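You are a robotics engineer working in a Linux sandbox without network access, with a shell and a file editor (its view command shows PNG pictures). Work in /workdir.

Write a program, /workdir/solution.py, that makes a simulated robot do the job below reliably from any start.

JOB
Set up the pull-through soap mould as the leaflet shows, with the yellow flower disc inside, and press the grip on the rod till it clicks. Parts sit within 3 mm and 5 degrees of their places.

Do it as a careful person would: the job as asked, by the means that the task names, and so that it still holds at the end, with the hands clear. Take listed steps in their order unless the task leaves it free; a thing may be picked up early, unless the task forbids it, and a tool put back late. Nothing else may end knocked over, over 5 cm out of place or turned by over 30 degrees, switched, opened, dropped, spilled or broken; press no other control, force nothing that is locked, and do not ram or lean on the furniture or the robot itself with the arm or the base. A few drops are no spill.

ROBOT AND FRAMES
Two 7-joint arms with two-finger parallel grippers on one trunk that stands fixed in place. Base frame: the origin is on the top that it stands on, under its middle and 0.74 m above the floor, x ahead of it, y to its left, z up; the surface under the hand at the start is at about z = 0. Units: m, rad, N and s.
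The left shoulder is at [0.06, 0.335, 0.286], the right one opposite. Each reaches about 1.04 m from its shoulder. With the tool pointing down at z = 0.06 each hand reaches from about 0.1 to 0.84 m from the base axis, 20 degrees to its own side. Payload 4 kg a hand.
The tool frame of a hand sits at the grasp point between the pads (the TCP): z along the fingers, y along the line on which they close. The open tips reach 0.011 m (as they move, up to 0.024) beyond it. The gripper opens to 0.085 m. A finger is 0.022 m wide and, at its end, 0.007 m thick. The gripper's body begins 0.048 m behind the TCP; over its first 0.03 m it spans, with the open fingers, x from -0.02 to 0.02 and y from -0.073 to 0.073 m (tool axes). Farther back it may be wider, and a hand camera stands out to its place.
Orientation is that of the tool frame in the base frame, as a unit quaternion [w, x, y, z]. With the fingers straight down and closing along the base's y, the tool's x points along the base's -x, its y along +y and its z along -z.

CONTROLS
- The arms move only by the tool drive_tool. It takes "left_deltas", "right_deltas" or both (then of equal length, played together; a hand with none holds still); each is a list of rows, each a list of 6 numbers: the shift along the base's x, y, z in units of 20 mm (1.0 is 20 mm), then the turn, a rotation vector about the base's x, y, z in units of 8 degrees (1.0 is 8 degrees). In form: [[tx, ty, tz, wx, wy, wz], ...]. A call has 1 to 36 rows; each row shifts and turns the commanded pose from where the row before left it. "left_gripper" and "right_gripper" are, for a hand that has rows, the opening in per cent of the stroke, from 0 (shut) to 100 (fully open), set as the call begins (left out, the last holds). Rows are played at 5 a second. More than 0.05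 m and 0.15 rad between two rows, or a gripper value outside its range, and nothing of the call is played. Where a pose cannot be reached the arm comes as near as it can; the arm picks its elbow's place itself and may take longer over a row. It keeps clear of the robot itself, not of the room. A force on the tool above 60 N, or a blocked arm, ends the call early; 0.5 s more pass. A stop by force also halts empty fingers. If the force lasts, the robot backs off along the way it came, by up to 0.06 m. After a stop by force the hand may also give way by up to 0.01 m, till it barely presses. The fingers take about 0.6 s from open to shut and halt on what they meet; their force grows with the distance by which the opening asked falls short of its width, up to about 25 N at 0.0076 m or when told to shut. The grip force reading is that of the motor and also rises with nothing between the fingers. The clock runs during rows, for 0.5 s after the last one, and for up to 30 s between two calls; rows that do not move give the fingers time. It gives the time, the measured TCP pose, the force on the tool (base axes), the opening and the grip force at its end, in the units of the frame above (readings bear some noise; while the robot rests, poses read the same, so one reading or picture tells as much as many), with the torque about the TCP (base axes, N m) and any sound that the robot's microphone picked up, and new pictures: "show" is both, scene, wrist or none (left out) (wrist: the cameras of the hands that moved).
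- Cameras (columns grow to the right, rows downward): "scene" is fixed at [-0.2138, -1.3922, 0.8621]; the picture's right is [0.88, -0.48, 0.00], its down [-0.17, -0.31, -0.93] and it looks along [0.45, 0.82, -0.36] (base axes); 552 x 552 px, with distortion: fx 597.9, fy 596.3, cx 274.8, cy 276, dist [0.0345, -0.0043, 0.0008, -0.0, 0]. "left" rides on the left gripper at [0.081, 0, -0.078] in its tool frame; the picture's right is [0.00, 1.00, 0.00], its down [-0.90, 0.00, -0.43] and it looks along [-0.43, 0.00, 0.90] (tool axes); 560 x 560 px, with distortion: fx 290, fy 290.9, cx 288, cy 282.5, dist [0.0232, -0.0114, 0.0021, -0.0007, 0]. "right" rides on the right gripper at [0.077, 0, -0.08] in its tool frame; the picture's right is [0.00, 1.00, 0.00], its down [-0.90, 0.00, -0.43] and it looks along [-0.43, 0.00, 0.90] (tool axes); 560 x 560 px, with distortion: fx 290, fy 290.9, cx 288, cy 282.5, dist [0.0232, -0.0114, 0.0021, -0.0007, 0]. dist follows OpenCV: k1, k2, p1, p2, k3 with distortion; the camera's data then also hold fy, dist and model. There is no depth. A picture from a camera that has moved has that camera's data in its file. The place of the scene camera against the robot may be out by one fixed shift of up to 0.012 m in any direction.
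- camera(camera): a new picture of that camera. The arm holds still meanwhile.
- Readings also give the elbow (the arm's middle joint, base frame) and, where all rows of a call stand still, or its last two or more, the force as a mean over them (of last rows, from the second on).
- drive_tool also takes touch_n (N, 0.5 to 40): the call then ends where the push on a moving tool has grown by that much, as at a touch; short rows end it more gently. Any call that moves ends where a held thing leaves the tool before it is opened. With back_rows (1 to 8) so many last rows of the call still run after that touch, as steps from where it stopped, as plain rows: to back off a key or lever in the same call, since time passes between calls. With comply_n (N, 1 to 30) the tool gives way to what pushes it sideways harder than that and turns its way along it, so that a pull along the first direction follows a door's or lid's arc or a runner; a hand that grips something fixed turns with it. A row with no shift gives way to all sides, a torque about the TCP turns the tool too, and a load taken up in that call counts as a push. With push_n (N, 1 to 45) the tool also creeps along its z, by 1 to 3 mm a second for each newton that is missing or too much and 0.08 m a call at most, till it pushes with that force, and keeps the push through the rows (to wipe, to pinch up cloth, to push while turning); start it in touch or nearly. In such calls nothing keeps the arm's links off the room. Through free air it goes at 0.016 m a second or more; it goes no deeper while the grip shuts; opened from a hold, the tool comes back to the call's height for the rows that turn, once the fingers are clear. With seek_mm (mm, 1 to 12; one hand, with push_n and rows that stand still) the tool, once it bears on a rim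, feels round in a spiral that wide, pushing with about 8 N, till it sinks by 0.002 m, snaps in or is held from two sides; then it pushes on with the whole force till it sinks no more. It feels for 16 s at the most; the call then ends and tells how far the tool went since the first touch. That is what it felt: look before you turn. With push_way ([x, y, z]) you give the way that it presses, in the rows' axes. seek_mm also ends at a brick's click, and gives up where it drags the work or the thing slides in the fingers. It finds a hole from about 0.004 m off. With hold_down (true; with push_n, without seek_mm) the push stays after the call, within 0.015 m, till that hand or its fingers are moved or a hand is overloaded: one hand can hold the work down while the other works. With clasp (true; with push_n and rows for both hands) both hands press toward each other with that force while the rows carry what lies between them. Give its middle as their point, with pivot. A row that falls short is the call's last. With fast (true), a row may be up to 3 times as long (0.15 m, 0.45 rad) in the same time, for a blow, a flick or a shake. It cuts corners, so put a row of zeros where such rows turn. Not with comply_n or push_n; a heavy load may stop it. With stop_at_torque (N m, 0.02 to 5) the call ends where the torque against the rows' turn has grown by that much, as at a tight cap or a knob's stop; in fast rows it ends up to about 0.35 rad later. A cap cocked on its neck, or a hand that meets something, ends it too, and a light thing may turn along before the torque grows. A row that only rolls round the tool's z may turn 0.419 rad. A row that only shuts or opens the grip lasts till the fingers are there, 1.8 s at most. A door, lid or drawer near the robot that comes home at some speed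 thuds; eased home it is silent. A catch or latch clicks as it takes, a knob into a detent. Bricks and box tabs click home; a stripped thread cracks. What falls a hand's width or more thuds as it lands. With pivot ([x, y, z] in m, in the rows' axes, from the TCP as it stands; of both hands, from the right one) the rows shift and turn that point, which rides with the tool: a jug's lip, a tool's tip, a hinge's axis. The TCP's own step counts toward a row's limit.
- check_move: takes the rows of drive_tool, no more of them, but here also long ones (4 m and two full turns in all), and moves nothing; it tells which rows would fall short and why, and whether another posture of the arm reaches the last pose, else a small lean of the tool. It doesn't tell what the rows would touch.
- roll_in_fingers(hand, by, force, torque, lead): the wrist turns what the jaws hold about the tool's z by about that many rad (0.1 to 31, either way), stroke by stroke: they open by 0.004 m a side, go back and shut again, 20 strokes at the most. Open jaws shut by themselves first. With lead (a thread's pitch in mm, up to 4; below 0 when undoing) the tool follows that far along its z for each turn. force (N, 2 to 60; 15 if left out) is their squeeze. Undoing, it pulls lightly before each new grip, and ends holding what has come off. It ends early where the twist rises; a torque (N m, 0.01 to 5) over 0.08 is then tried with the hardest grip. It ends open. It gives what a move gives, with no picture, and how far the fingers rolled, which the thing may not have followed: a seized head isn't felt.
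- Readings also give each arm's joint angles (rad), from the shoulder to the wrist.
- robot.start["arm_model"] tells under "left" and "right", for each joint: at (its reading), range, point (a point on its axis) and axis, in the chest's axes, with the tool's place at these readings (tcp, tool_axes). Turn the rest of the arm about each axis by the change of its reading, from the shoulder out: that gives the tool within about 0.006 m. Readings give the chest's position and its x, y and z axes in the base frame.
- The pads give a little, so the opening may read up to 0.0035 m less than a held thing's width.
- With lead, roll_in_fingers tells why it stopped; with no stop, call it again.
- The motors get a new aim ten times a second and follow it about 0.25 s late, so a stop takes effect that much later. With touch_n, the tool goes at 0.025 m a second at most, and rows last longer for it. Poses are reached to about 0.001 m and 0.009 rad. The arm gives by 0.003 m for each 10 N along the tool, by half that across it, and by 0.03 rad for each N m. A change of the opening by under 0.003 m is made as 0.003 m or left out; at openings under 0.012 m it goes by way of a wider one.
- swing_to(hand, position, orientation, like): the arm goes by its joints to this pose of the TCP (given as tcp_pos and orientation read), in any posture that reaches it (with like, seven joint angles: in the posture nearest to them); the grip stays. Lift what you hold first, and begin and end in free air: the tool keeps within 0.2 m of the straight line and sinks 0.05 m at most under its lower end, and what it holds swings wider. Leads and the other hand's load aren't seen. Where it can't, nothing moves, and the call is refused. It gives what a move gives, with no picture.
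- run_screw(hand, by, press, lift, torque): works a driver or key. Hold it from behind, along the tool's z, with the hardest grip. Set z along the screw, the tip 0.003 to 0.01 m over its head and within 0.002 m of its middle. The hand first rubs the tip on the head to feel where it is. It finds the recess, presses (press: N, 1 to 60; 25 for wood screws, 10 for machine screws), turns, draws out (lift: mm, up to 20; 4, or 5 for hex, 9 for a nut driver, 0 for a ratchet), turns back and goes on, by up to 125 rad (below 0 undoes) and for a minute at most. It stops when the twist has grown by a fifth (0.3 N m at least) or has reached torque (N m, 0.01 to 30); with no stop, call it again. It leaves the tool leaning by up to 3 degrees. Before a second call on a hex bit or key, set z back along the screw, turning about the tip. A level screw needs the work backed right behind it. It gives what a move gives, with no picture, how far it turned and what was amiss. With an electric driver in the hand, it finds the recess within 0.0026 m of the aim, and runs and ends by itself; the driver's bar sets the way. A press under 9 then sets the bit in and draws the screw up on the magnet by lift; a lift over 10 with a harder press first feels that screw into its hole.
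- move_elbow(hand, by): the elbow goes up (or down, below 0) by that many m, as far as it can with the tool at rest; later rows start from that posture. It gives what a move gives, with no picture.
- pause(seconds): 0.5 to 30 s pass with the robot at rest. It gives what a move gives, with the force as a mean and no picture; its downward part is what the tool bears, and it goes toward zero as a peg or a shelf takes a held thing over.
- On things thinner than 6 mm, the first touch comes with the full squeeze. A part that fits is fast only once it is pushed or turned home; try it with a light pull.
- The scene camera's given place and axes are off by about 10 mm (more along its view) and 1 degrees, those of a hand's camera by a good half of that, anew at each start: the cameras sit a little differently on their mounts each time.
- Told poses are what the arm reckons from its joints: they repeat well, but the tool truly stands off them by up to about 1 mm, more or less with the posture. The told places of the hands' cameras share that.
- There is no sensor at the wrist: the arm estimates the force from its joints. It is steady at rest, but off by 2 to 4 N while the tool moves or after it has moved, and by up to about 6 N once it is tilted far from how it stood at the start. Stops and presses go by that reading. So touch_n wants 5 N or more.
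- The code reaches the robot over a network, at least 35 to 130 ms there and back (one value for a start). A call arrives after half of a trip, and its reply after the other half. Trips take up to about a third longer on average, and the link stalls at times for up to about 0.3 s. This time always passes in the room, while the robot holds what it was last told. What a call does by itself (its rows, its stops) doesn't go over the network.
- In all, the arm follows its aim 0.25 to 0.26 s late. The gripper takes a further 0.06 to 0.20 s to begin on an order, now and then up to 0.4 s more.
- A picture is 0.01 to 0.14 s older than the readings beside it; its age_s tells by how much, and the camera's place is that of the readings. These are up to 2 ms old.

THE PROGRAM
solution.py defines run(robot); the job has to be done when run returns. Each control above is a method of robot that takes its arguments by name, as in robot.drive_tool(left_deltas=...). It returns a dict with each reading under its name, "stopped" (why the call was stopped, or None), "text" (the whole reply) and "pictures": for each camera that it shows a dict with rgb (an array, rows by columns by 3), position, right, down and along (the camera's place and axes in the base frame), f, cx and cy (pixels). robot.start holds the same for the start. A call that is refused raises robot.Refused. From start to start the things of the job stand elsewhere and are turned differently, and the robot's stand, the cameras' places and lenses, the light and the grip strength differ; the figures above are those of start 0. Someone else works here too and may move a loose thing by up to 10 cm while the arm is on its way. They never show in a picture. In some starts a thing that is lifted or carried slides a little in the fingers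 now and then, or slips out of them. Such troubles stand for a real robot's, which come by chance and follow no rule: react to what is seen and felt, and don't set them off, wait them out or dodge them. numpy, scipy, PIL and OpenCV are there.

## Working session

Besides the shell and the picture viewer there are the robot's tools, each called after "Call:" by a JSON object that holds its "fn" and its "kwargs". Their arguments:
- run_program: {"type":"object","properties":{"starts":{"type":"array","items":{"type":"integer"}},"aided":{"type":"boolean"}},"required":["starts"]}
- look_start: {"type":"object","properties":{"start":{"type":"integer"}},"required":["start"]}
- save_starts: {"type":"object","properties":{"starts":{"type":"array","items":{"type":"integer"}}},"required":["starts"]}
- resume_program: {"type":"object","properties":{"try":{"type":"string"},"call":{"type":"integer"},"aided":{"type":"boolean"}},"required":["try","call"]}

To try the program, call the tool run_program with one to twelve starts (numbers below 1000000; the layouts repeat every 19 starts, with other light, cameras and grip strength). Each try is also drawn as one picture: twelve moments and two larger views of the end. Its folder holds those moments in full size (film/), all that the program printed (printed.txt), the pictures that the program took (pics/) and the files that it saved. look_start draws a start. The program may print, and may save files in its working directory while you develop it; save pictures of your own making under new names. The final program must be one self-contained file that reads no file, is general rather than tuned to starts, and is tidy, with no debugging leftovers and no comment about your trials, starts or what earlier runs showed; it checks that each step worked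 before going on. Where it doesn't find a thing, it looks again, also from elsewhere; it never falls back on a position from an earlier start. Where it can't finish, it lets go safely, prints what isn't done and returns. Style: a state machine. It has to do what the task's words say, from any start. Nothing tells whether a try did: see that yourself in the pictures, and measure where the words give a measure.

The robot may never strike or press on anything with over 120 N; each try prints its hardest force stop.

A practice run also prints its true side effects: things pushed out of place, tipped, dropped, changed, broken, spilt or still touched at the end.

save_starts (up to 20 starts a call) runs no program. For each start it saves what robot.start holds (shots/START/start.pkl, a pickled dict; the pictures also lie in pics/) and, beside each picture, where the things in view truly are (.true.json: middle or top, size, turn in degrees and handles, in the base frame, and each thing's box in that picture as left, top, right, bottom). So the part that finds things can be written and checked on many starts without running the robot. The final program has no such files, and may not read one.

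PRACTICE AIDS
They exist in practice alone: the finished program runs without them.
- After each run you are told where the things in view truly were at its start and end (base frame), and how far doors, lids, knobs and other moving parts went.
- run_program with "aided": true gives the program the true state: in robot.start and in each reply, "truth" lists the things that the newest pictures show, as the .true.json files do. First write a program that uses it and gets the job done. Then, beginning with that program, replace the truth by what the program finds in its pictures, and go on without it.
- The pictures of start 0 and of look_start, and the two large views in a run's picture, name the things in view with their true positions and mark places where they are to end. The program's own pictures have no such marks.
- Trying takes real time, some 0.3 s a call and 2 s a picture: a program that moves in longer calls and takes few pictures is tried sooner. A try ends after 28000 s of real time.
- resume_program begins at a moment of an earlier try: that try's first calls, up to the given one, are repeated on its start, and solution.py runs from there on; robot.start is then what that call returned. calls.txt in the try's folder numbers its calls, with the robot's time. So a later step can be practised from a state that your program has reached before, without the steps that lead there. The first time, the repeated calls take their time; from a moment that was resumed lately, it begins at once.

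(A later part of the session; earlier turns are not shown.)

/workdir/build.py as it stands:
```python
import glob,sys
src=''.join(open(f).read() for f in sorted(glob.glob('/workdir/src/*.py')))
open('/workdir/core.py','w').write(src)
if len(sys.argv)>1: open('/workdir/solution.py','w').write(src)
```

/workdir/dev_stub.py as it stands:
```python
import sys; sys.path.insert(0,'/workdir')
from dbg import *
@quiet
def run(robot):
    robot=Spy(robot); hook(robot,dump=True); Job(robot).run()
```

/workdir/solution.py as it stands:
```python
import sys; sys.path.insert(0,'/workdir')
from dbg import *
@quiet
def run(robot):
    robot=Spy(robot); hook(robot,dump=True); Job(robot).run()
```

```bash
cd /workdir && cat src/f_hand.py src/g_cell.py
```

```text
# ----------------------------------------------------------------------------
# One arm
# ----------------------------------------------------------------------------

TOUCHED, LET_GO = "as much as was asked", "left the tool"


class Trouble(Exception):
    """A step did not go as planned."""


class Refusal(Trouble):
    """The robot refused a call, and nothing moved."""


class Missing(Trouble):
    """A thing is not where it was thought to be."""

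    def __init__(self, name, why):
        super().__init__(f"the {name} {why}")
        self.name = name


def lined_up(body, place, axis):
    """The body's pose at this place and along this axis, turned as little as can be."""
    return pose(place, swing(body.axis, axis) @ body.pose[:3, :3])


class Hand:
    """An arm with its gripper, its camera and its load; readings is shared by both arms."""

    def __init__(self, robot, readings, side):
        self.robot, self.readings, self.side = robot, readings, side
        self.outward = 1 if side == "left" else -1
        self.kinematics = Kinematics(robot.start, side)
        self.lens = Lens()
        self.load, self.grasp, self.way_out = None, None, []
        self.clicks = 0

    def reading(self, name):
        return np.array(self.readings[f"{self.side}_{name}"], float)

    @property
    def pose(self):
        return pose(self.reading("tcp_pos"), Rotation.from_quat(np.roll(self.reading("orientation"), -1)).as_matrix())

    @property
    def posture(self):
        return self.reading("joint angles")

    @property
    def opening(self):
        return float(self.reading("opening"))

    def boxes(self):
        """The hand as blocks in the base frame."""
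        tool = self.pose
        return [Block(tool @ frame, half) for frame, half in hand_boxes(self.opening)]

    def limbs(self):
        """The arm as blocks in the base frame."""
        tool, points, _ = (a[0] for a in self.kinematics.forward(self.posture[None]))
        joints = [self.kinematics.shoulder * [1, 1, 0], points[1], points[3], points[5], apply(tool, -0.145 * UP)]
        return [Block(pose((a + b) / 2, swing(UP, unit(b - a))), (0.048, 0.048, norm(b - a) / 2 + end))
                for a, b, end in zip(joints, joints[1:], (0, 0.05, 0.05, 0))]

    def bulk(self, postures):
        """The arm and its hand in these postures as obstacles."""
        tools, centres, radii = self.kinematics.links(postures)
        return [Balls(centres.reshape(-1, 3), np.tile(radii, len(postures)))] + [
            Block.between((-0.055, -0.075, -0.17), (0.1, 0.075, 0.025), tool) for tool in tools]

    def points(self, opening=None, pitch=0.02):
        """Points on the hand and its load in the tool frame."""
        points = hand_points(self.opening if opening is None else opening, pitch)
        return np.vstack([points, apply(self.grasp, self.load.shape.skin)]) if self.load else points

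    def bringing(self, where):
        """The tool pose that puts the load there."""
        return where @ inverse(self.grasp)

    def call(self, control, **arguments):
        """Use a control; gives why it was stopped, unless that or a lost load is a Trouble."""
        try:
            reply = getattr(self.robot, control)(**arguments)
        except self.robot.Refused as refusal:
            raise Refusal(f"{control} was refused: {refusal}") from None
        self.readings.update(reply)
        self.clicks += any(line.startswith("heard") and "click" in line for line in reply["text"].splitlines())
        stopped = reply["stopped"] or ""
        if self.load:
            self.load.pose = self.pose @ self.grasp
            if self.opening < 0.0025 or LET_GO in stopped:
                body, self.load = self.load, None
                raise Missing(body.name, "slipped out of the fingers")
        if stopped and LET_GO not in stopped and TOUCHED not in stopped:
            raise Trouble(f"the {self.side} arm {stopped}")
        return stopped

    def rows(self, rows, **options):
        return self.call("drive_tool", **{f"{self.side}_deltas": np.asarray(rows, float).tolist()}, **options)

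    def drive(self, goal, pace=0.01, **options):
        """Go straight to the goal by so many m a row; tells whether a touch ended the move."""
        for _ in range(3):
            tool = self.pose
            shift, turn = goal[:3, 3] - tool[:3, 3], rotation_vector(goal[:3, :3] @ tool[:3, :3].T)
            count = min(int(max(norm(shift) / pace, norm(turn) / 0.06)) + 1, 36)
            stopped = self.rows([np.r_[shift / 0.02, np.degrees(turn) / 8] / count] * count, **options)
            if LET_GO not in stopped:
                break
        return TOUCHED in stopped

    def lower(self, guide, heights, axis):
        """Take the load down through these heights on the guide's axis, putting its lower end right at each."""
        for step, height in enumerate(heights):
            goal = self.bringing(lined_up(self.load, guide.at(height), axis))
            self.drive(goal if step == 0 else shifted(self.pose, guide.at(height) - self.load.place), pace=0.008)

    def set_fingers(self, opening):
        self.rows(np.zeros((2, 6)), **{f"{self.side}_gripper": float(np.clip(100 * opening / STROKE, 0, 100))})

    def push(self, force, floor):
        """Press down along the fingers till the hand sinks no more, or is below the floor."""
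        for _ in range(4):
            before = self.pose[2, 3]
            if before < floor:
                return
            self.rows(np.zeros((8, 6)), push_n=force)
            if before - self.pose[2, 3] < 0.002:
                return

    def withdraw(self):
        """Go back out of the work the way that was noted on entering it."""
        while self.way_out:
            self.drive(self.way_out.pop())

    def swing(self, q, splits=4):
        """Go to this posture by the joints, in halves if the robot will not do it at once."""
        tool = self.kinematics.forward(q[None])[0][0]
        orientation = np.roll(Rotation.from_matrix(tool[:3, :3]).as_quat(), 1)
        try:
            for _ in range(2):
                if not self.call("swing_to", hand=self.side, position=tool[:3, 3].tolist(),
                                 orientation=orientation.tolist(), like=q.tolist()):
                    return
        except Refusal:
            if not splits:
                raise
            self.swing((self.posture + q) / 2, splits - 1)
            self.swing(q, splits - 1)

    def swing_along(self, path):
        """Go through the postures, in pieces short enough for the tool to run nearly straight."""
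        for start, goal in zip(path, path[1:]):
            places = self.kinematics.forward(np.linspace(start, goal, 9))[0][:, :3, 3]
            bow = np.linalg.norm(places - np.linspace(places[0], places[-1], 9), axis=1).max()
            for q in np.linspace(start, goal, int(np.sqrt(bow / 0.045)) + 2)[1:]:
                self.swing(q)


# ----------------------------------------------------------------------------
# The workplace
# ----------------------------------------------------------------------------

# Viewpoints of the left hand over the board, mirrored for the right: azimuth, slant, distance, and aim from its middle.
SURVEY = ((180, 22, 0.41, 0.02, 0.17), (270, 26, 0.38, 0, 0.2), (0, 22, 0.37, -0.08, 0.13), (60, 45, 0.4, -0.04, 0.03))
THINGS = ("foot", "cap", "spout", "disc", "star", "wheel", "pipe", "collar", "grip", "rod")


def eye_at(target, distance, azimuth, slant):
    return target + distance * about("z", azimuth) @ about("y", slant) @ UP


def camera_on(target, distance, azimuth, slant, roll=0):
    """The tool pose whose camera looks at the target from this azimuth, so many degrees off the vertical."""
    axes = leaning(azimuth, slant - angle(CAMERA_VIEW, UP)) @ rotation(CAMERA_VIEW * np.radians(roll))
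    return pose(eye_at(target, distance, azimuth, slant) - axes @ CAMERA_PLACE, axes)


def resting(body):
    """Expect the body to stand level on the bench or the board, if it seems to."""
    seen = body.pose
    for level in (0, BOARD_TOP):
        if body.tilt < 1.5 and abs(body.place[2] - level) < 0.004 and body.name != "foot":
            body.pose = pose([*body.place[:2], level], swing(body.axis, UP) @ seen[:3, :3])
            body.expect((30, 30, 0.15), (0.2, 0.2, 30)).pose = seen
            return body
    return body.expect((30, 30, 30), (30, 30, 30))


class Cell:
    """The two arms, and what is known of the things around them."""

    def __init__(self, robot):
        readings = dict(robot.start)
        self.robot = robot
        self.hands = [Hand(robot, readings, side) for side in SIDES]
        self.things, self.lost, self.last_seen = {}, list(THINGS), {}
        self.board = self.leaflet = None
        self.doubt = 0

    def other(self, hand):
        return self.hands[hand is self.hands[0]]

    def screens(self, hands):
        return [block for hand in hands for block in hand.boxes() + hand.limbs()] + (
            standing_things(self.leaflet.pose) if self.leaflet else [])

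    def view(self, hand, picture):
        eye = np.array(picture["position"])
        return View(picture, hand.lens, [block for block in self.screens(self.hands) if block.distance(eye) > 0.025])

    def look(self, hand):
        return self.view(hand, self.robot.camera(camera=hand.side)["pictures"][hand.side])

    def obstacles(self, hand, without=(), other_arm=True, margin=0.003):
        found = room(self.leaflet.pose) + standing_things(self.leaflet.pose) + fixtures(self.board.pose)
        if self.lost:
            found.append(Block.between((0.1, -0.4, 0), (0.7, 0.7, np.clip(hand.pose[2, 3] - 0.06, 0, 0.14))))
        for body in self.things.values():
            if body is not hand.load and body not in without:
                found += solids(body, margin * (3 if body.name == "rod" else 1))
        other = self.other(hand)
        found.append(pedestal(other.kinematics))
        return found + (other.bulk(other.posture[None]) if other_arm else [])

    def space(self, hand):
        return Space(hand.kinematics, self.obstacles(hand), hand.points())

    def travel(self, hand, options):
        """Take the hand to the start of the best run that a path leads to, and give the option taken."""
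        for attempt in range(4 if options else 0):
            ranked = [option._replace(cost=option.cost + effort(option.posture - hand.posture) * (1 if hand.load else 0.4)
                                      + (attempt + self.doubt) * RANDOM.random()) for option in options]
            way = self.space(hand).path(hand.posture, sorted(ranked, key=lambda option: option.cost))
            if way is None:
                break
            with contextlib.suppress(Refusal):
                hand.swing_along(way[1])
                return way[0]
        raise Trouble(f"there is no free way for the {hand.side} arm")

    def standings(self, hand, poses, penalty=0.0, avoid=()):
        """The arm's options for standing at one of these poses in free air."""
        space, poses = Space(hand.kinematics, self.obstacles(hand) + list(avoid), hand.points()), np.array(poses)
        return space.options(poses[:, None], penalty + np.where(space.hand_room(poses) < 0.018, 10, 0))

    def rise(self, hand):
        """Take the hand straight up from among the things, as far as there is room."""
        hand.withdraw()
        space, q, goal = self.space(hand), hand.posture[None], hand.pose
        least = min(space.room(q)[0] - MM, 0.015)
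        while goal[2, 3] < 0.2:
            q, reached = hand.kinematics.follow(q, shifted(goal, 0.02 * UP)[None])
            if not reached[0] or hand.kinematics.slack(q)[0] < 0.08 or space.room(q)[0] < least:
                break
            goal = shifted(goal, 0.02 * UP)
        hand.drive(goal, pace=0.02)

    def park(self, hand):
        """Take the hand out to its own side, clear of the work."""
        place = np.array([0.27, 0.1 + 0.41 * hand.outward, 0.28])
        hand.withdraw()
        if norm(hand.pose[:3, 3] - place) > 0.06:
            self.travel(hand, self.standings(hand, [pose(place + UP * up, leaning(azimuth, 0))
                                                    for azimuth in range(0, 360, 30) for up in (0, 0.04)]))

    def make_room(self, hand):
        """Park the other hand, and this one first if it is in the way."""
        try:
            self.park(self.other(hand))
        except Trouble:
            self.park(hand)
            self.park(self.other(hand))

    def look_from(self, hand, target, azimuth, slant, distance):
        """A view of the target from about there."""
        changes = list(itertools.product((0, -15, 15, -30, 30), (0, 0.03, 0.06)))
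        poses = [camera_on(target, distance + more, azimuth + turn, slant) for turn, more in changes]
        self.travel(hand, self.standings(hand, poses, np.array([abs(turn) / 20 + 30 * more for turn, more in changes])))
        return self.look(hand)

    def look_around(self, hand, bodies, points, slants, avoid=()):
        """Two clear views of these points on the bodies, from sides at about a right angle."""
        target = (points.min(axis=0) + points.max(axis=0)) / 2
        nearest = max(0.2, 2.3 * np.linalg.norm(points - target, axis=1).max())
        screens = self.screens([self.other(hand)])
        others = [body for body in self.things.values() if body not in bodies]
        stands = list(itertools.product((nearest, nearest + 0.05), range(0, 360, 15), slants))
        penalties = [8 * hidden(eye_at(target, *stand), points, screens, others).mean() + 8 * stand[0]
                     + 2 * max(-heading(stand[1])[1] * hand.outward, 0) for stand in stands]
        rolls = (0, -60, 60, 180)
        poses = [camera_on(target, *stand, roll) for stand in stands for roll in rolls]
        options = self.standings(hand, poses, np.repeat(penalties, len(rolls)), avoid)[:600]
        if not options:
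            raise Trouble(f"the {hand.side} hand has no place to look from")
        costs, indices, postures = columns(options)
        azimuths = np.radians([stands[index // len(rolls)][1] for index in indices])
        alike = 6 * np.cos(azimuths[:, None] - azimuths) ** 2
        extra, views = (costs + alike + 0.4 * effort(postures[:, None] - postures)).min(axis=1), []
        for _ in range(2):
            chosen = self.travel(hand, [option._replace(cost=cost) for option, cost in zip(options, costs + extra)])
            extra = alike[np.argmax(indices == chosen.index)]
            views.append(self.look(hand))
        return views

    def find_sheets(self):
        """Draw the hands back from the shelf, and find the board and the leaflet; turn the hands till they show."""
        views = [self.view(hand, self.robot.start["pictures"][hand.side]) for hand in self.hands]
        for hand, view in zip(self.hands, views):
            view.balance()
            hand.drive(shifted(hand.pose, [-0.05, 0, 0]), pace=0.02)
        for turn in (40, 40, -120, 0):
            self.board, self.leaflet = (find_sheet(name, views) for name in ("board", "leaflet"))
            if self.board and self.leaflet:
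                return True
            for hand in self.hands:
                hand.drive(hand.pose @ pose(axes=about("z", turn)))
                views.append(self.look(hand))
        return False

    def survey(self):
        """Views of the whole board from both hands."""
        views = []
        self.park(self.hands[1])
        for hand in self.hands:
            for azimuth, slant, distance, x, y in SURVEY:
                with contextlib.suppress(Trouble):
                    views.append(self.look_from(hand, self.board.place + [x, y * hand.outward, 0],
                                                azimuth * hand.outward, slant, distance))
            self.park(hand)
        return views

    def calibrate(self, views):
        """Find the things in the views, and with their help how the cameras sit on the hands."""
        lenses = [hand.lens for hand in self.hands]
        marks = [next((body.expect((15, 15, 3), (3, 3, 10)) for body in sketches(name, views, levels=(BOARD_TOP,))
                       if body.tilt < 1), None) for name in ("foot", "cap", "star", "wheel")]
        fit([body for body in marks if body], views, (15, 12, 8, 5, 4, 3), lenses=lenses, play=MM)
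        for name in THINGS:
            body = find(name, views, list(self.things.values()))
            if body:
                self.things[name] = resting(body)
                self.lost.remove(name)
        fit(list(self.things.values()), views, (5, 4, 3, 2, 2), lenses=lenses, play=MM / 2)
        fit([self.board], views, (8, 5, 3), self.things.values(), play=MM)

    def review(self, views, names):
        """Forget those of the named things that the views should show, but do not."""
        for name in [name for name in names if name in self.things]:
            body = copy.copy(self.things[name])
            fit([body.expect((2, 2, 1), (1, 1, 1))], views, (5, 3, 2), self.things.values())
            if body.seen > 60 and body.support < 0.2:
                self.forget(name)

    def forget(self, name):
        """Put a thing on the list of those to be looked for."""
        if name in self.things:
            self.last_seen[name] = self.things.pop(name).middle
        if name not in self.lost:
            self.lost.append(name)

    def look_for(self, name):
        """Look where a thing was last seen, and then over the bench part by part; gives the views."""
        near = [self.last_seen[name][:2]] if name in self.last_seen else []
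        views = []
        for aim in near + [(0.42, 0.45), (0.4, -0.25), (0.25, 0.25), (0.22, -0.05), (0.42, 0.1)]:
            hand = min(self.hands, key=lambda hand: (hand.load is not None, (0.1 - aim[1]) * hand.outward))
            self.make_room(hand)
            for azimuth in np.array([180, 270 * hand.outward, 0]) + 35 * self.doubt:
                with contextlib.suppress(Trouble):
                    views.append(self.look_from(hand, np.array([*aim, 0]), azimuth, 22, 0.33))
            body = find(name, views[-6:], list(self.things.values()))
            if body:
                self.things[name] = body
                break
        return views
```

```bash
cd /workdir && cp dev_stub.py solution.py && python3 build.py && cat spy.py
```

```text
# development wrapper: logs calls, keeps pictures with their state
import sys; sys.path.insert(0,'/workdir')
import core,pickle,time,numpy as np
class Spy:
    def __init__(s,robot,verbose=False):
        s._r=robot; s.start=robot.start; s.Refused=robot.Refused; s.n=0; s.verbose=verbose; s.truth={}; s.note(robot.start)
    def note(s,o):
        for t in o.get('truth') or []:
            if t['centre'][2]<0.55: s.truth[t['name']]=t
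    def __getattr__(s,name):
        f=getattr(s._r,name)
        def g(**k):
            try: o=f(**k)
            except s.Refused as e:
                print('   !! refused',name,e,np.round(k.get('position',0),2)); raise
            s.n+=1; s.note(o)
            extra=[l for l in o['text'].split('\n') if not l.startswith(('t:','left_','right_','chest','head pan','left joints','right joints','picture','truth','stops so far'))]
            if 'heard' in o['text']: extra.append(str([(a,o[a]) for a in o if 'hear' in a or 'sound' in a]))
            if name!='camera' and (extra or s.verbose): print('   #%d %s'%(s.n,name),' | '.join(extra)[:400])
            return o
        return g
```

Call:
{"fn": "run_program", "kwargs": {"starts": [2,5,7,10], "aided": true}}

```text
start 2: the program ran to its end; ended at 1769 s after 775 calls; force stops 0; side effects: none; picture: runs/024_start2/film.png
truly, at the start (base frame, m): column mould foot middle [0.263, 0.176, 0.028], turned -91.0 degrees; mould end cap middle [0.416, 0.171, 0.023], turned 13.0 degrees; pull rod middle [0.415, -0.004, 0.032], turned -1.0 degrees; flower pattern disc middle [0.219, 0.302, 0.018], turned -177.0 degrees; mould pipe middle [0.382, 0.462, 0.069], turned 72.0 degrees; guide collar middle [0.207, -0.05, 0.018], turned 54.0 degrees; pouring spout middle [0.202, 0.072, 0.033], turned 77.0 degrees; rod grip middle [0.43, 0.264, 0.022], turned -163.0 degrees; column mould kit board middle [0.323, 0.175, 0.018], turned -91.0 degrees; leaflet middle [0.584, 0.162, 0.133], turned -90.0 degrees; wheel pattern disc middle [0.28, 0.423, 0.018], turned -91.0 degrees; star pattern disc middle [0.279, 0.279, 0.018], turned -91.0 degrees
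truly, at the end (base frame, m): column mould foot middle [0.263, 0.176, 0.028], turned -91.0 degrees; mould end cap middle [0.263, 0.177, 0.049], turned 13.0 degrees; pull rod middle [0.264, 0.176, 0.132], turned -46.0 degrees; mould pipe middle [0.263, 0.177, 0.103], turned 85.0 degrees; guide collar middle [0.263, 0.176, 0.159], turned -50.0 degrees; pouring spout middle [0.263, 0.177, 0.177], turned 75.0 degrees; rod grip middle [0.264, 0.176, 0.226], turned -104.0 degrees; wheel pattern disc middle [0.28, 0.423, 0.018], turned -91.0 degrees; star pattern disc middle [0.279, 0.279, 0.018], turned -91.0 degrees
fetch (cap): the cap is not where it was
inspect (grip): the grip does not sit in its place
inspect (grip): the grip does not sit in its place
inspect (grip): the grip does not sit in its place
inspect (grip): the grip does not sit in its place
inspect (grip): the grip does not sit in its place
inspect (grip): the grip does not sit in its place
inspect (grip): the grip does not sit in its place
inspect (grip): the grip does not sit in its place
inspect (grip): the grip does not sit in its place
inspect (grip): the grip does not sit in its place
Not done: the grip.

start 5: the program ran to its end; ended at 1732 s after 763 calls; force stops 0; side effects: none; picture: runs/024_start5/film.png
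truly, at the start (base frame, m): column mould foot middle [0.27, 0.085, 0.028], turned -90.0 degrees; mould end cap middle [0.36, -0.05, 0.023], turned -52.0 degrees; pull rod middle [0.424, -0.093, 0.032], turned 0.0 degrees; flower pattern disc middle [0.428, 0.364, 0.018], turned -159.0 degrees; mould pipe middle [0.353, 0.307, 0.069], turned 63.0 degrees; guide collar middle [0.203, -0.021, 0.018], turned 3.0 degrees; pouring spout middle [0.362, -0.158, 0.033], turned 78.0 degrees; rod grip middle [0.448, 0.107, 0.022], turned 45.0 degrees; star pattern disc middle [0.285, 0.188, 0.018], turned -90.0 degrees; wheel pattern disc middle [0.285, 0.332, 0.018], turned -90.0 degrees; leaflet middle [0.578, 0.084, 0.133], turned -90.0 degrees; column mould kit board middle [0.33, 0.085, 0.018], turned -90.0 degrees; leaflet middle [0.556, 0.085, 0.773], turned 90.0 degrees
truly, at the end (base frame, m): column mould foot middle [0.27, 0.085, 0.028], turned -90.0 degrees; mould end cap middle [0.27, 0.086, 0.049], turned -157.0 degrees; pull rod middle [0.27, 0.086, 0.132], turned -149.0 degrees; mould pipe middle [0.27, 0.086, 0.103], turned 79.0 degrees; guide collar middle [0.27, 0.086, 0.159], turned 122.0 degrees; pouring spout middle [0.269, 0.086, 0.177], turned 137.0 degrees; rod grip middle [0.27, 0.086, 0.225], turned 107.0 degrees; star pattern disc middle [0.285, 0.188, 0.018], turned -90.0 degrees
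inspect (grip): the grip does not sit in its place
inspect (grip): the grip does not sit in its place
inspect (grip): the grip does not sit in its place
inspect (grip): the grip does not sit in its place
inspect (grip): the grip does not sit in its place
inspect (grip): the grip does not sit in its place
inspect (grip): the grip does not sit in its place
inspect (grip): the grip does not sit in its place
inspect (grip): the grip does not sit in its place
inspect (grip): the grip does not sit in its place
Not done: the grip.

start 7: the program ran to its end; ended at 1190 s after 574 calls; force stops 0; side effects: none; picture: runs/024_start7/film.png
truly, at the start (base frame, m): column mould foot middle [0.27, 0.135, 0.028], turned -90.0 degrees; mould end cap middle [0.378, 0.182, 0.023], turned 180.0 degrees; pull rod middle [0.424, -0.043, 0.032], turned 0.0 degrees; flower pattern disc middle [0.219, 0.281, 0.018], turned 100.0 degrees; mould pipe middle [0.361, 0.371, 0.069], turned -109.0 degrees; guide collar middle [0.201, 0.018, 0.018], turned -70.0 degrees; pouring spout middle [0.312, -0.132, 0.033], turned 105.0 degrees; rod grip middle [0.371, 0.099, 0.022], turned 149.0 degrees; star pattern disc middle [0.285, 0.238, 0.018], turned -90.0 degrees; leaflet middle [0.58, 0.135, 0.133], turned -90.0 degrees; column mould kit board middle [0.33, 0.135, 0.018], turned -90.0 degrees; wheel pattern disc middle [0.285, 0.382, 0.018], turned -90.0 degrees
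truly, at the end (base frame, m): column mould foot middle [0.27, 0.136, 0.028], turned -90.0 degrees; mould end cap middle [0.27, 0.136, 0.049], turned -165.0 degrees; pull rod middle [0.27, 0.136, 0.132], turned 150.0 degrees; mould pipe middle [0.27, 0.136, 0.103], turned -93.0 degrees; guide collar middle [0.271, 0.135, 0.159], turned -100.0 degrees; pouring spout middle [0.271, 0.135, 0.177], turned 121.0 degrees; rod grip middle [0.27, 0.136, 0.226], turned 104.0 degrees; wheel pattern disc middle [0.285, 0.382, 0.018], turned -90.0 degrees; star pattern disc middle [0.285, 0.238, 0.018], turned -90.0 degrees
inspect (grip): the grip does not sit in its place
inspect (grip): the grip does not sit in its place
inspect (grip): the grip does not sit in its place
inspect (grip): the grip does not sit in its place
press (grip): there is no free way for the right arm
press (grip): there is no free way for the right arm
press (grip): there is no free way for the right arm
press (grip): there is no free way for the right arm
press (grip): there is no free way for the right arm
press (grip): there is no free way for the right arm
Not done: the grip.

start 10: the program ran to its end; ended at 1797 s after 755 calls; force stops 0; side effects: none; picture: runs/024_start10/film.png
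truly, at the start (base frame, m): column mould foot middle [0.32, 0.07, 0.028], turned 20.0 degrees; mould end cap middle [0.373, 0.189, 0.023], turned -89.0 degrees; pull rod middle [0.422, -0.103, 0.032], turned 1.0 degrees; flower pattern disc middle [0.438, 0.333, 0.018], turned -108.0 degrees; mould pipe middle [0.342, 0.358, 0.069], turned 112.0 degrees; guide collar middle [0.189, 0.036, 0.016], turned -64.0 degrees; pouring spout middle [0.209, -0.099, 0.033], turned -98.0 degrees; rod grip middle [0.355, -0.128, 0.022], turned -68.0 degrees; wheel pattern disc middle [0.276, 0.32, 0.018], turned -89.0 degrees; star pattern disc middle [0.278, 0.176, 0.018], turned -89.0 degrees; leaflet middle [0.58, 0.085, 0.133], turned -90.0 degrees; column mould kit board middle [0.325, 0.073, 0.018], turned -89.0 degrees
truly, at the end (base frame, m): column mould foot middle [0.32, 0.071, 0.028], turned 20.0 degrees; mould end cap middle [0.32, 0.071, 0.049], turned 81.0 degrees; pull rod middle [0.317, 0.08, 0.132], turned 126.0 degrees; mould pipe middle [0.319, 0.075, 0.104], turned 103.0 degrees; guide collar middle [0.318, 0.078, 0.161], turned -128.0 degrees; pouring spout middle [0.317, 0.08, 0.179], turned -61.0 degrees; rod grip middle [0.314, 0.09, 0.225], turned -63.0 degrees; wheel pattern disc middle [0.276, 0.32, 0.018], turned -89.0 degrees
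inspect (grip): the grip does not sit in its place
inspect (grip): the grip does not sit in its place
inspect (grip): the grip does not sit in its place
inspect (grip): the grip does not sit in its place
inspect (grip): the grip does not sit in its place
inspect (grip): the grip does not sit in its place
inspect (grip): the grip is not to be seen in the mould
inspect (grip): the grip is not to be seen in the mould
search (grip): the grip is nowhere to be seen
search (grip): the grip is nowhere to be seen
Not done: the spout, grip.
```

```bash
cd /workdir && for s in 2 5 7 10; do echo "=== $s"; grep -E "^(==|RESULT|   touch|   press|   #.*(heard|stopp)|[a-z])" runs/024_start$s/log.txt | cut -c1-170 | sed -n '1,200p' | grep -v "^== \(carry\|aim\|seat\|recover\)" | head -90; done
```

```text
=== 2
== orient None None #0 t0 real 0
== fetch cap None #24 t53 real 64
fetch (cap): the cap is not where it was
== search cap right #36 t86 real 87
== fetch cap right #46 t119 real 111
   touch False proud 1.0 [-1.6 -2.1 11.4]
== press cap right #75 t174 real 170
   press 12 [0.1 0.4 0.7] [-2.3 -3.9 13.3] 0.0116 0
   press 35 [-0.   0.7  0.6] [ -5.3 -10.5  35.5] 0.0124 0
== inspect cap right #85 t199 real 192
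RESULT cap [0.5 0.4 0.5] 0.5
== fetch rod right #90 t211 real 202
   touch False proud 0.4 [-1.2 -0.2  7.1]
== inspect rod right #115 t261 real 255
RESULT rod [0.3 0.7 1.4] 0.1
== fetch disc right #122 t280 real 268
   touch False proud 20.6 [-0.6  1.1  3. ]
== inspect disc right #155 t349 real 345
RESULT disc [0.  1.5 1.3] 0.3
== fetch pipe right #161 t368 real 361
   touch False proud 1.0 [-0.6  0.5 12.7]
== press pipe right #204 t449 real 456
   press 12 [-0.3  0.6 -0.3] [-1.1  0.1 12.1] 0.0417 0
   press 28 [-0.1  0.7 -0.3] [-2.3 -4.8 28.1] 0.0396 0
== inspect pipe right #216 t487 real 498
RESULT pipe [0.5 0.3 1.2] 0.1
== fetch collar right #222 t499 real 508
   touch False proud 1.1 [-1.6 -1.1 11.8]
== press collar right #263 t581 real 622
   press 12 [-0.5  0.5  0.1] [-0.9 -0.8 12. ] 0.0257 0
   press 30 [-0.8  1.2 -0.1] [-1.5 -3.8 29.8] 0.0264 0
== inspect collar right #276 t618 real 680
RESULT collar [0.1 0.5 0.9] 0.4
== fetch spout right #281 t630 real 690
   touch False proud 1.0 [-0.3  0.9  8.5]
== press spout right #321 t701 real 778
   press 12 [0.7 1.5 2.5] [-0.7 -0.2 11.7] 0.0189 0
   press 26 [ 1.5  2.9 -0.5] [ 1.  -2.  26.1] 0.0156 0
== inspect spout right #338 t742 real 843
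RESULT spout [-0.9 -0.7  1.1] 0.6
== fetch grip right #342 t756 real 854
   #370 drive_tool heard: snap | stopped in row 6 (left hand): the force on the tool changed by as much as was asked; the commanded pose now lies on the row's line, as fa
   touch True proud 4.4 [ 1.1  1.4 -1.3]
== press grip left #373 t823 real 928
   press 12 [ 1.1 -1.2  4.6] [ 0.3  1.6 11.6] 0.0 0
   press 30 [ 2.4 -2.4  4. ] [-0.5  1.  30.2] 0.0 0
== inspect grip left #387 t855 real 981
RESULT grip [-0.5  0.2  4.8] 0.1
== press grip left #391 t869 real 992
   press 12 [ 0.6 -1.   4. ] [-0.2  1.4 12.3] 0.0 0
   press 38 [ 3.1 -3.   3.3] [-1.   1.4 38.2] 0.0 0
== inspect grip left #402 t892 real 1036
RESULT grip [0.2 0.2 4.7] 0.2
== press grip left #406 t910 real 1048
   press 12 [ 1.  -0.7  3.6] [-1.3  1.3 12.3] 0.0 0
   press 45 [ 4.2 -2.6  2.9] [-1.1  2.3 43.4] 0.0 0
== inspect grip left #417 t933 real 1095
RESULT grip [0.6 0.4 4.5] 0.2
inspect (grip): the grip does not sit in its place
== inspect grip left #425 t954 real 1109
RESULT grip [0.6 0.5 4.7] 0.2
inspect (grip): the grip does not sit in its place
== fetch grip left #433 t969 real 1122
   #458 drive_tool stopped in row 6 (left hand): the force on the tool changed by as much as was asked; the commanded pose now lies on the row's line, as far along as the
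   touch True proud 4.5 [-0.2  0.4 -0.1]
== press grip left #461 t1016 real 1193
   press 12 [ 0.5 -1.   3.6] [-1.1  1.6 11.6] 0.0 0
   press 30 [ 2.9 -3.   3.2] [-1.   1.9 29.4] 0.0 0
== inspect grip left #473 t1046 real 1240
RESULT grip [0.5 1.1 4.6] 0.2
== press grip left #477 t1060 real 1250
   press 12 [ 1.4 -0.6  4. ] [ 0.9  1.1 11.8] 0.0 0
   press 38 [ 5.6 -2.5  3.5] [-0.4  1.5 36.9] 0.0 0
== inspect grip left #487 t1084 real 1290
RESULT grip [0.9 1.2 4.6] 0.3
== press grip left #491 t1106 real 1304
   press 12 [ 2.  -1.   4.1] [-0.2  2.3 10.1] 0.0 0
   press 45 [ 5.8 -4.7  3.3] [ 1.   1.9 44.4] 0.0 0
== inspect grip left #501 t1127 real 1344
RESULT grip [1.1 1.2 4.7] 0.3
inspect (grip): the grip does not sit in its place
== inspect grip left #509 t1150 real 1360
RESULT grip [1.2 1.2 4.8] 0.3
inspect (grip): the grip does not sit in its place
== fetch grip left #517 t1165 real 1372
   #541 drive_tool stopped in row 6 (right hand): the force on the tool changed by as much as was asked; the commanded pose now lies on the row's line, as far along as th
   touch True proud 4.4 [-0.3  1.9  2.6]
== press grip right #544 t1216 real 1453
   press 12 [1.2 1.5 3.6] [ 0.1  0.4 11.7] 0.0 0
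   press 30 [2.5 3.  3. ] [-0.4  0.7 31.4] 0.0 0
=== 5
== orient None None #0 t0 real 0
== fetch cap None #21 t46 real 59
   #44 drive_tool stopped in row 5 (right hand): the force on the tool changed by as much as was asked; the commanded pose now lies on the row's line, as far along as the
   touch True proud 6.7 [ 1.2  0.3 -0.1]
== press cap right #47 t102 real 112
   press 12 [0.6 0.  7.3] [ 0.3 -5.8 13.4] 0.0123 0
   press 35 [0.9 0.5 0.7] [ -2.4 -10.3  34.9] 0.0129 0
== inspect cap right #59 t128 real 141
RESULT cap [0.  0.7 0.8] 0.5
== fetch rod right #63 t137 real 150
   touch False proud 0.9 [ 3.5 -0.3  4.6]
== inspect rod right #91 t189 real 204
RESULT rod [-0.3  0.1  1.8] 0.1
== fetch disc right #100 t212 real 221
   touch False proud 21.2 [-1.9  2.1  1.4]
== inspect disc left #135 t272 real 291
RESULT disc [0.4 0.5 1. ] 0.5
== fetch pipe left #140 t291 real 306
   #175 drive_tool stopped in row 5 (right hand): the force on the tool changed by as much as was asked; the commanded pose now lies on the row's line, as far along as th
   touch True proud 14.8 [ 2.5  0.2 -4.5]
== press pipe right #178 t366 real 398
   press 12 [ 0.4  0.8 13.3] [-0.3 -1.5 11.2] 0.042 0
   press 28 [1.7 0.8 0.8] [ 0.  -6.  27.6] 0.0384 0
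   #192 drive_tool stopped in row 3 (right hand): the held thing left the tool; the commanded pose is now the measured one
== inspect pipe right #194 t406 real 446
RESULT pipe [0.  0.2 1.3] 0.3
== fetch collar right #199 t416 real 456
   #238 drive_tool stopped in row 5 (left hand): the force on the tool changed by as much as was asked; the commanded pose now lies on the row's line, as far along as the
   touch True proud 1.5 [0.  1.1 2.5]
== press collar left #241 t506 real 561
   press 12 [ 0.  -0.3  0.7] [-3.   1.2 12.5] 0.026 0
   press 30 [ 1.6 -1.1  0.6] [-2.6  1.9 31.1] 0.0227 0
   #252 drive_tool stopped in row 2 (left hand): the held thing left the tool; the commanded pose is now the measured one
== inspect collar left #254 t534 real 619
RESULT collar [-0.5  1.   0.7] 0.2
== fetch spout left #258 t544 real 629
   #299 drive_tool stopped in row 6 (left hand): the force on the tool changed by as much as was asked; the commanded pose now lies on the row's line, as far along as the
   touch True proud 1.3 [-0.1  0.5  1.2]
== press spout left #302 t642 real 740
   press 12 [ 1.2 -1.1  3.2] [-0.6  1.6 12. ] 0.0193 0
   press 26 [ 2.8 -1.9 -0.6] [-0.6  2.3 27.1] 0.0179 0
== inspect spout left #313 t666 real 792
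RESULT spout [-2.   0.5  0.6] 0.7
== fetch grip left #318 t684 real 805
   #348 drive_tool stopped in row 6 (right hand): the force on the tool changed by as much as was asked; the commanded pose now lies on the row's line, as far along as th
   touch True proud 5.3 [ 0.2 -0.9  0.9]
== press grip right #351 t758 real 890
   press 12 [0.6 0.8 4.8] [ 1.2 -1.6 12. ] 0.0 0
   #362 drive_tool heard: snap | [('heard', 'snap')]
   press 30 [2.7 2.7 3.1] [ 1.  -2.  30.6] 0.0 0
== inspect grip right #364 t788 real 930
RESULT grip [0.2 0.2 4.9] 0.2
== press grip right #368 t805 real 944
   press 12 [0.2 0.7 4.2] [-0.1 -2.2 11.9] 0.0 0
   press 38 [-0.6  4.9  3.5] [ 1.2 -2.5 38.4] 0.0 0
== inspect grip right #378 t828 real 981
RESULT grip [0.2 0.5 5.1] 0.2
== press grip right #384 t841 real 992
   press 12 [1.4 0.9 3.8] [ 0.2 -0.8 12. ] 0.0 0
   press 45 [1.7 5.4 2.9] [ 0.3 -1.  45. ] 0.0 0
== inspect grip right #393 t863 real 1022
RESULT grip [-0.2  0.7  5.1] 0.2
inspect (grip): the grip does not sit in its place
== inspect grip right #402 t878 real 1032
RESULT grip [-0.1  0.7  5.1] 0.1
inspect (grip): the grip does not sit in its place
== fetch grip right #411 t891 real 1042
   touch False proud 3.6 [ 0.7 -0.6 11.9]
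== press grip right #437 t950 real 1159
   press 12 [0.6 1.3 3.7] [ 0.2 -1.3 11.9] 0.0 0
   press 30 [2.5 3.3 3.4] [ 0.5 -3.3 29.2] 0.0 0
== inspect grip right #449 t979 real 1202
RESULT grip [-0.5  1.   5.1] 0.1
== press grip right #454 t999 real 1217
   press 12 [-0.3  1.1  3.6] [ 1.1 -0.1 11.5] 0.0 0
   press 38 [-0.1  4.1  3.3] [ 0.5 -2.4 37.9] 0.0 0
== inspect grip right #464 t1022 real 1255
RESULT grip [-0.5  1.2  5.2] 0.2
== press grip right #469 t1038 real 1266
   press 12 [-0.6  0.8  4. ] [ 1.  -1.  12.2] 0.0 0
   press 45 [1.5 4.5 3.4] [ 2.1 -1.5 44.6] 0.0 0
== inspect grip right #478 t1062 real 1308
RESULT grip [0.  1.1 4.9] 0.2
inspect (grip): the grip does not sit in its place
== inspect grip right #488 t1090 real 1326
RESULT grip [0.5 0.9 4.7] 0.4
inspect (grip): the grip does not sit in its place
== fetch grip right #498 t1120 real 1347
   #521 drive_tool stopped in row 6 (right hand): the force on the tool changed by as much as was asked; the commanded pose now lies on the row's line, as far along as th
   touch True proud 4.7 [ 1.7 -0.7  2. ]
=== 7
== orient None None #0 t0 real 0
== fetch cap None #21 t42 real 63
   #45 drive_tool stopped in row 5 (right hand): the force on the tool changed by as much as was asked; the commanded pose now lies on the row's line, as far along as the
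   touch True proud 7.3 [ 0.7 -1.4  2. ]
== press cap right #48 t102 real 120
   press 12 [0.2 0.8 7.7] [ 0.2 -2.  11.8] 0.0123 0
   press 35 [-1.2  4.   0.1] [-3.6 -5.3 33.7] 0.0129 0
== inspect cap right #59 t125 real 148
RESULT cap [0.2 0.4 0.5] 0.6
== fetch rod right #63 t141 real 161
   touch False proud 0.6 [ 0.8 -1.4  2.5]
== inspect rod right #91 t190 real 216
RESULT rod [-0.1  0.2  1.3] 0.1
== fetch disc right #98 t211 real 232
   touch False proud 20.9 [ 1.4 -2.  -0.5]
== inspect disc right #128 t270 real 301
RESULT disc [-0.6  0.4  0.8] 0.1
== fetch pipe right #135 t288 real 314
   #171 drive_tool stopped in row 5 (right hand): the force on the tool changed by as much as was asked; the commanded pose now lies on the row's line, as far along as th
   touch True proud 16.1 [ 2.4 -0.5 -5.5]
== press pipe right #174 t366 real 417
   press 12 [ 0.9  0.1 14.5] [-0.9 -1.1 11.3] 0.0417 0
   press 28 [0.7 0.6 0.7] [-3.1 -4.9 28.6] 0.0395 0
   #188 drive_tool stopped in row 3 (right hand): the held thing left the tool; the commanded pose is now the measured one
== inspect pipe right #190 t399 real 458
RESULT pipe [0.3 0.1 1.3] 0.0
== fetch collar right #195 t409 real 469
   touch False proud 1.0 [ 1.5 -2.6  9.2]
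== press collar right #231 t473 real 550
   press 12 [ 0.6  0.2 -0. ] [ 1.4 -3.8 12.9] 0.0269 0
   press 30 [ 1.7  0.3 -0.1] [-0.4 -6.3 30.2] 0.0232 0
== inspect collar right #243 t500 real 624
RESULT collar [-0.2  0.9  0.8] 0.3
== fetch spout right #248 t516 real 639
   #289 drive_tool stopped in row 5 (left hand): the force on the tool changed by as much as was asked; the commanded pose now lies on the row's line, as far along as the
   touch True proud 0.8 [ 0.1 -1.   1.5]
== press spout left #292 t592 real 738
   press 12 [ 1.3 -0.9  1.9] [-0.1  0.  11.3] 0.0193 0
   press 26 [ 2.1 -2.  -1.4] [-1.4  2.4 27.3] 0.0165 0
== inspect spout left #305 t623 real 800
RESULT spout [-1.   0.1  1.1] 0.4
== fetch grip left #309 t636 real 812
   #337 drive_tool stopped in row 5 (left hand): the force on the tool changed by as much as was asked; the commanded pose now lies on the row's line, as far along as the
   touch True proud 4.1 [-0.4  0.   1. ]
== press grip left #340 t696 real 892
   press 12 [ 0.9 -1.2  4.3] [-0.6 -0.2 12. ] 0.0 0
   #349 drive_tool heard: snap | [('heard', 'snap')]
   press 30 [ 2.4 -3.   3. ] [ 0.1 -0.5 30.1] 0.0 0
== inspect grip left #351 t719 real 926
RESULT grip [ 0.  -0.5  4.8] 0.2
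== press grip left #355 t730 real 937
   press 12 [ 1.4 -1.3  3.5] [-0.8 -0.2 12. ] 0.0 0
   press 38 [ 4.2 -3.5  2.7] [ 0.1 -0.2 38.1] 0.0 0
== inspect grip left #364 t751 real 973
RESULT grip [-0.  -0.5  4.5] 0.0
== press grip left #368 t765 real 987
   press 12 [ 1.5 -1.   3.5] [-0.6 -0.4 12.1] 0.0 0
   press 45 [ 6.2 -3.4  2.5] [ 1.3 -0.1 43.6] 0.0 0
== inspect grip left #379 t788 real 1030
RESULT grip [-0.1 -0.3  4.7] 0.0
inspect (grip): the grip does not sit in its place
== inspect grip left #388 t804 real 1042
RESULT grip [-0.2 -0.3  4.9] 0.1
inspect (grip): the grip does not sit in its place
== fetch grip left #396 t817 real 1053
   #421 drive_tool stopped in row 5 (right hand): the force on the tool changed by as much as was asked; the commanded pose now lies on the row's line, as far along as th
   touch True proud 5.2 [-0.3  1.1 -0.1]
== press grip right #424 t869 real 1151
   press 12 [0.7 0.3 3.7] [ 2.1 -0.5 11.1] 0.0 0
   press 30 [2.6 2.1 3.4] [ 1.2 -1.2 29.4] 0.0 0
== inspect grip right #436 t896 real 1200
RESULT grip [-0.6  0.   4.8] 0.1
== press grip right #443 t913 real 1216
   press 12 [-0.3  1.   3.2] [ 0.1 -0.6 11.9] 0.0 0
   press 38 [-1.   4.2  2.4] [ 0.5 -2.5 37.7] 0.0 0
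== inspect grip right #452 t935 real 1258
RESULT grip [-0.3  0.2  4.5] 0.2
== press grip right #457 t945 real 1267
   press 12 [-0.2  0.8  2.5] [ 1.3 -0.1 11.9] 0.0 0
   press 45 [0.7 4.4 2. ] [ 1.5 -1.1 45.3] 0.0 0
== inspect grip right #467 t968 real 1317
RESULT grip [-0.5  0.5  4.6] 0.3
inspect (grip): the grip does not sit in its place
== inspect grip right #477 t986 real 1333
RESULT grip [-0.4  0.8  4.7] 0.1
inspect (grip): the grip does not sit in its place
== fetch grip right #485 t1004 real 1348
   touch False proud 3.7 [ 1.6 -1.  12. ]
== press grip right #511 t1048 real 1421
press (grip): there is no free way for the right arm
=== 10
== orient None None #0 t0 real 0
== fetch cap None #21 t44 real 52
   #46 drive_tool stopped in row 5 (right hand): the force on the tool changed by as much as was asked; the commanded pose now lies on the row's line, as far along as the
   touch True proud 1.8 [-0.2  0.4  0. ]
== press cap right #49 t109 real 124
   press 12 [0.2 0.2 1.6] [-0.4 -2.6 11.8] 0.0116 0
   press 35 [0.7 0.3 1.4] [-3.1 -9.7 35. ] 0.0124 0
== inspect cap right #60 t130 real 145
RESULT cap [0.5 0.6 0.6] 0.5
== fetch rod right #64 t144 real 156
   touch False proud 0.6 [1.8 0.5 5.3]
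== inspect rod right #92 t201 real 213
RESULT rod [0.2 0.3 2.1] 0.2
== fetch disc right #99 t222 real 229
   touch False proud 20.2 [ 0.9 -0.1  0.6]
== inspect disc right #130 t284 real 306
RESULT disc [-0.5  0.9  0.9] 0.0
== fetch pipe right #135 t300 real 320
   #170 drive_tool stopped in row 7 (right hand): the force on the tool changed by as much as was asked; the commanded pose now lies on the row's line, as far along as th
   touch True proud 1.2 [ 1.5 -0.4  1.1]
== press pipe right #173 t376 real 419
   press 12 [-0.1  0.1  0.5] [-1.6 -0.5 10.9] 0.0416 0
   press 28 [0.6 0.5 0.3] [-6.4 -8.7 35.3] 0.0397 0
== inspect pipe right #185 t402 real 455
RESULT pipe [0.3 0.4 2.7] 2.8
== press pipe right #191 t420 real 468
   press 12 [ 0.8 -0.6  2.2] [-0.6 -3.3 12.1] 0.0416 0
   press 36 [ 0.8 -2.3  2.1] [ -3.6 -12.3  38. ] 0.0335 0
== inspect pipe right #201 t448 real 500
RESULT pipe [0.5 0.7 1.6] 0.5
== fetch collar right #206 t466 real 515
   #240 drive_tool stopped in row 5 (right hand): the force on the tool changed by as much as was asked; the commanded pose now lies on the row's line, as far along as th
   touch True proud 1.3 [ 0.  -0.4  1.5]
== press collar right #243 t533 real 596
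   press 12 [ 0.9 -0.5  0.5] [-0.2 -2.2 12. ] 0.0265 0
   press 30 [ 1.8 -0.   0.2] [-2.5 -3.8 29.8] 0.0273 0
== inspect collar right #254 t558 real 662
RESULT collar [-0.5  1.1  1.2] 0.0
== fetch spout right #258 t571 real 673
   #301 drive_tool stopped in row 6 (left hand): the force on the tool changed by as much as was asked; the commanded pose now lies on the row's line, as far along as the
   touch True proud 1.7 [-0.3 -0.3  1.1]
== press spout left #304 t661 real 770
   press 12 [ 0.8 -0.6  3.9] [-1.  -0.7 12.7] 0.0181 0
   press 26 [ 1.8 -1.9 -0.9] [-1.4 -1.5 26.2] 0.0173 0
== inspect spout left #316 t686 real 822
RESULT spout [0.6 1.5 0.9] 0.3
== fetch grip left #320 t700 real 834
   #344 drive_tool heard: snap | stopped in row 6 (left hand): the force on the tool changed by as much as was asked; the commanded pose now lies on the row's line, as fa
   touch True proud 4.7 [-0.5 -0.5  1.5]
== press grip left #347 t754 real 900
   press 12 [ 1.4 -1.   3.4] [-0.4 -0.9 13.4] 0.0 0
   press 30 [ 3.9 -2.2  3. ] [-1.4 -1.6 31.5] 0.0 0
== inspect grip left #359 t778 real 949
RESULT grip [-0.3 -0.3  5.2] 0.1
== press grip left #363 t790 real 960
   press 12 [ 1.2 -1.7  3.8] [ 0.6 -1.2 11.7] 0.0 0
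   press 38 [ 4.4 -4.5  2.9] [ 3.1 -0.7 37.8] 0.0 0
== inspect grip left #372 t811 real 1006
RESULT grip [-0.3 -0.7  4.8] 0.0
== press grip left #376 t823 real 1016
   press 12 [ 1.5 -0.6  3.9] [-0.5 -0.9 11.9] 0.0 0
   press 45 [ 4.3 -4.4  3. ] [ 1.  -2.3 43.3] 0.0 0
== inspect grip left #385 t843 real 1050
RESULT grip [-0.1 -0.9  5. ] 0.0
inspect (grip): the grip does not sit in its place
== inspect grip left #393 t860 real 1065
RESULT grip [-0.2 -0.7  5. ] 0.1
inspect (grip): the grip does not sit in its place
== fetch grip left #401 t875 real 1080
   #423 drive_tool stopped in row 6 (left hand): the force on the tool changed by as much as was asked; the commanded pose now lies on the row's line, as far along as the
   touch True proud 5.7 [-0.6 -0.1  1.2]
== press grip left #426 t929 real 1161
   press 12 [ 0.6 -0.9  3.6] [-0.2 -0.8 12.8] 0.0 0
   press 30 [ 2.4 -2.4  3.3] [-0.4 -1.1 28.8] 0.0 0
== inspect grip left #437 t956 real 1200
RESULT grip [-0.4 -0.5  4.8] 0.1
== press grip left #441 t968 real 1211
   press 12 [ 1.4 -1.2  3.9] [ 1.   0.6 11.7] 0.0 0
   press 38 [ 4.6 -3.5  3.2] [ 0.   0.2 38.5] 0.0 0
== inspect grip left #450 t988 real 1240
RESULT grip [-0.5 -0.9  5.2] 0.1
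== press grip left #456 t1000 real 1251
   press 12 [-0.2 -0.8  4.3] [ 0.4  0.6 12.4] 0.0 0
   press 45 [ 0.4 -5.1  3.4] [ 0.6  1.3 45.2] 0.0 0
== inspect grip left #467 t1028 real 1289
RESULT grip [ 0. -1.  5.] 0.1
inspect (grip): the grip does not sit in its place
== inspect grip left #475 t1045 real 1302
RESULT grip [-0.1 -1.   5. ] 0.1
inspect (grip): the grip does not sit in its place
```

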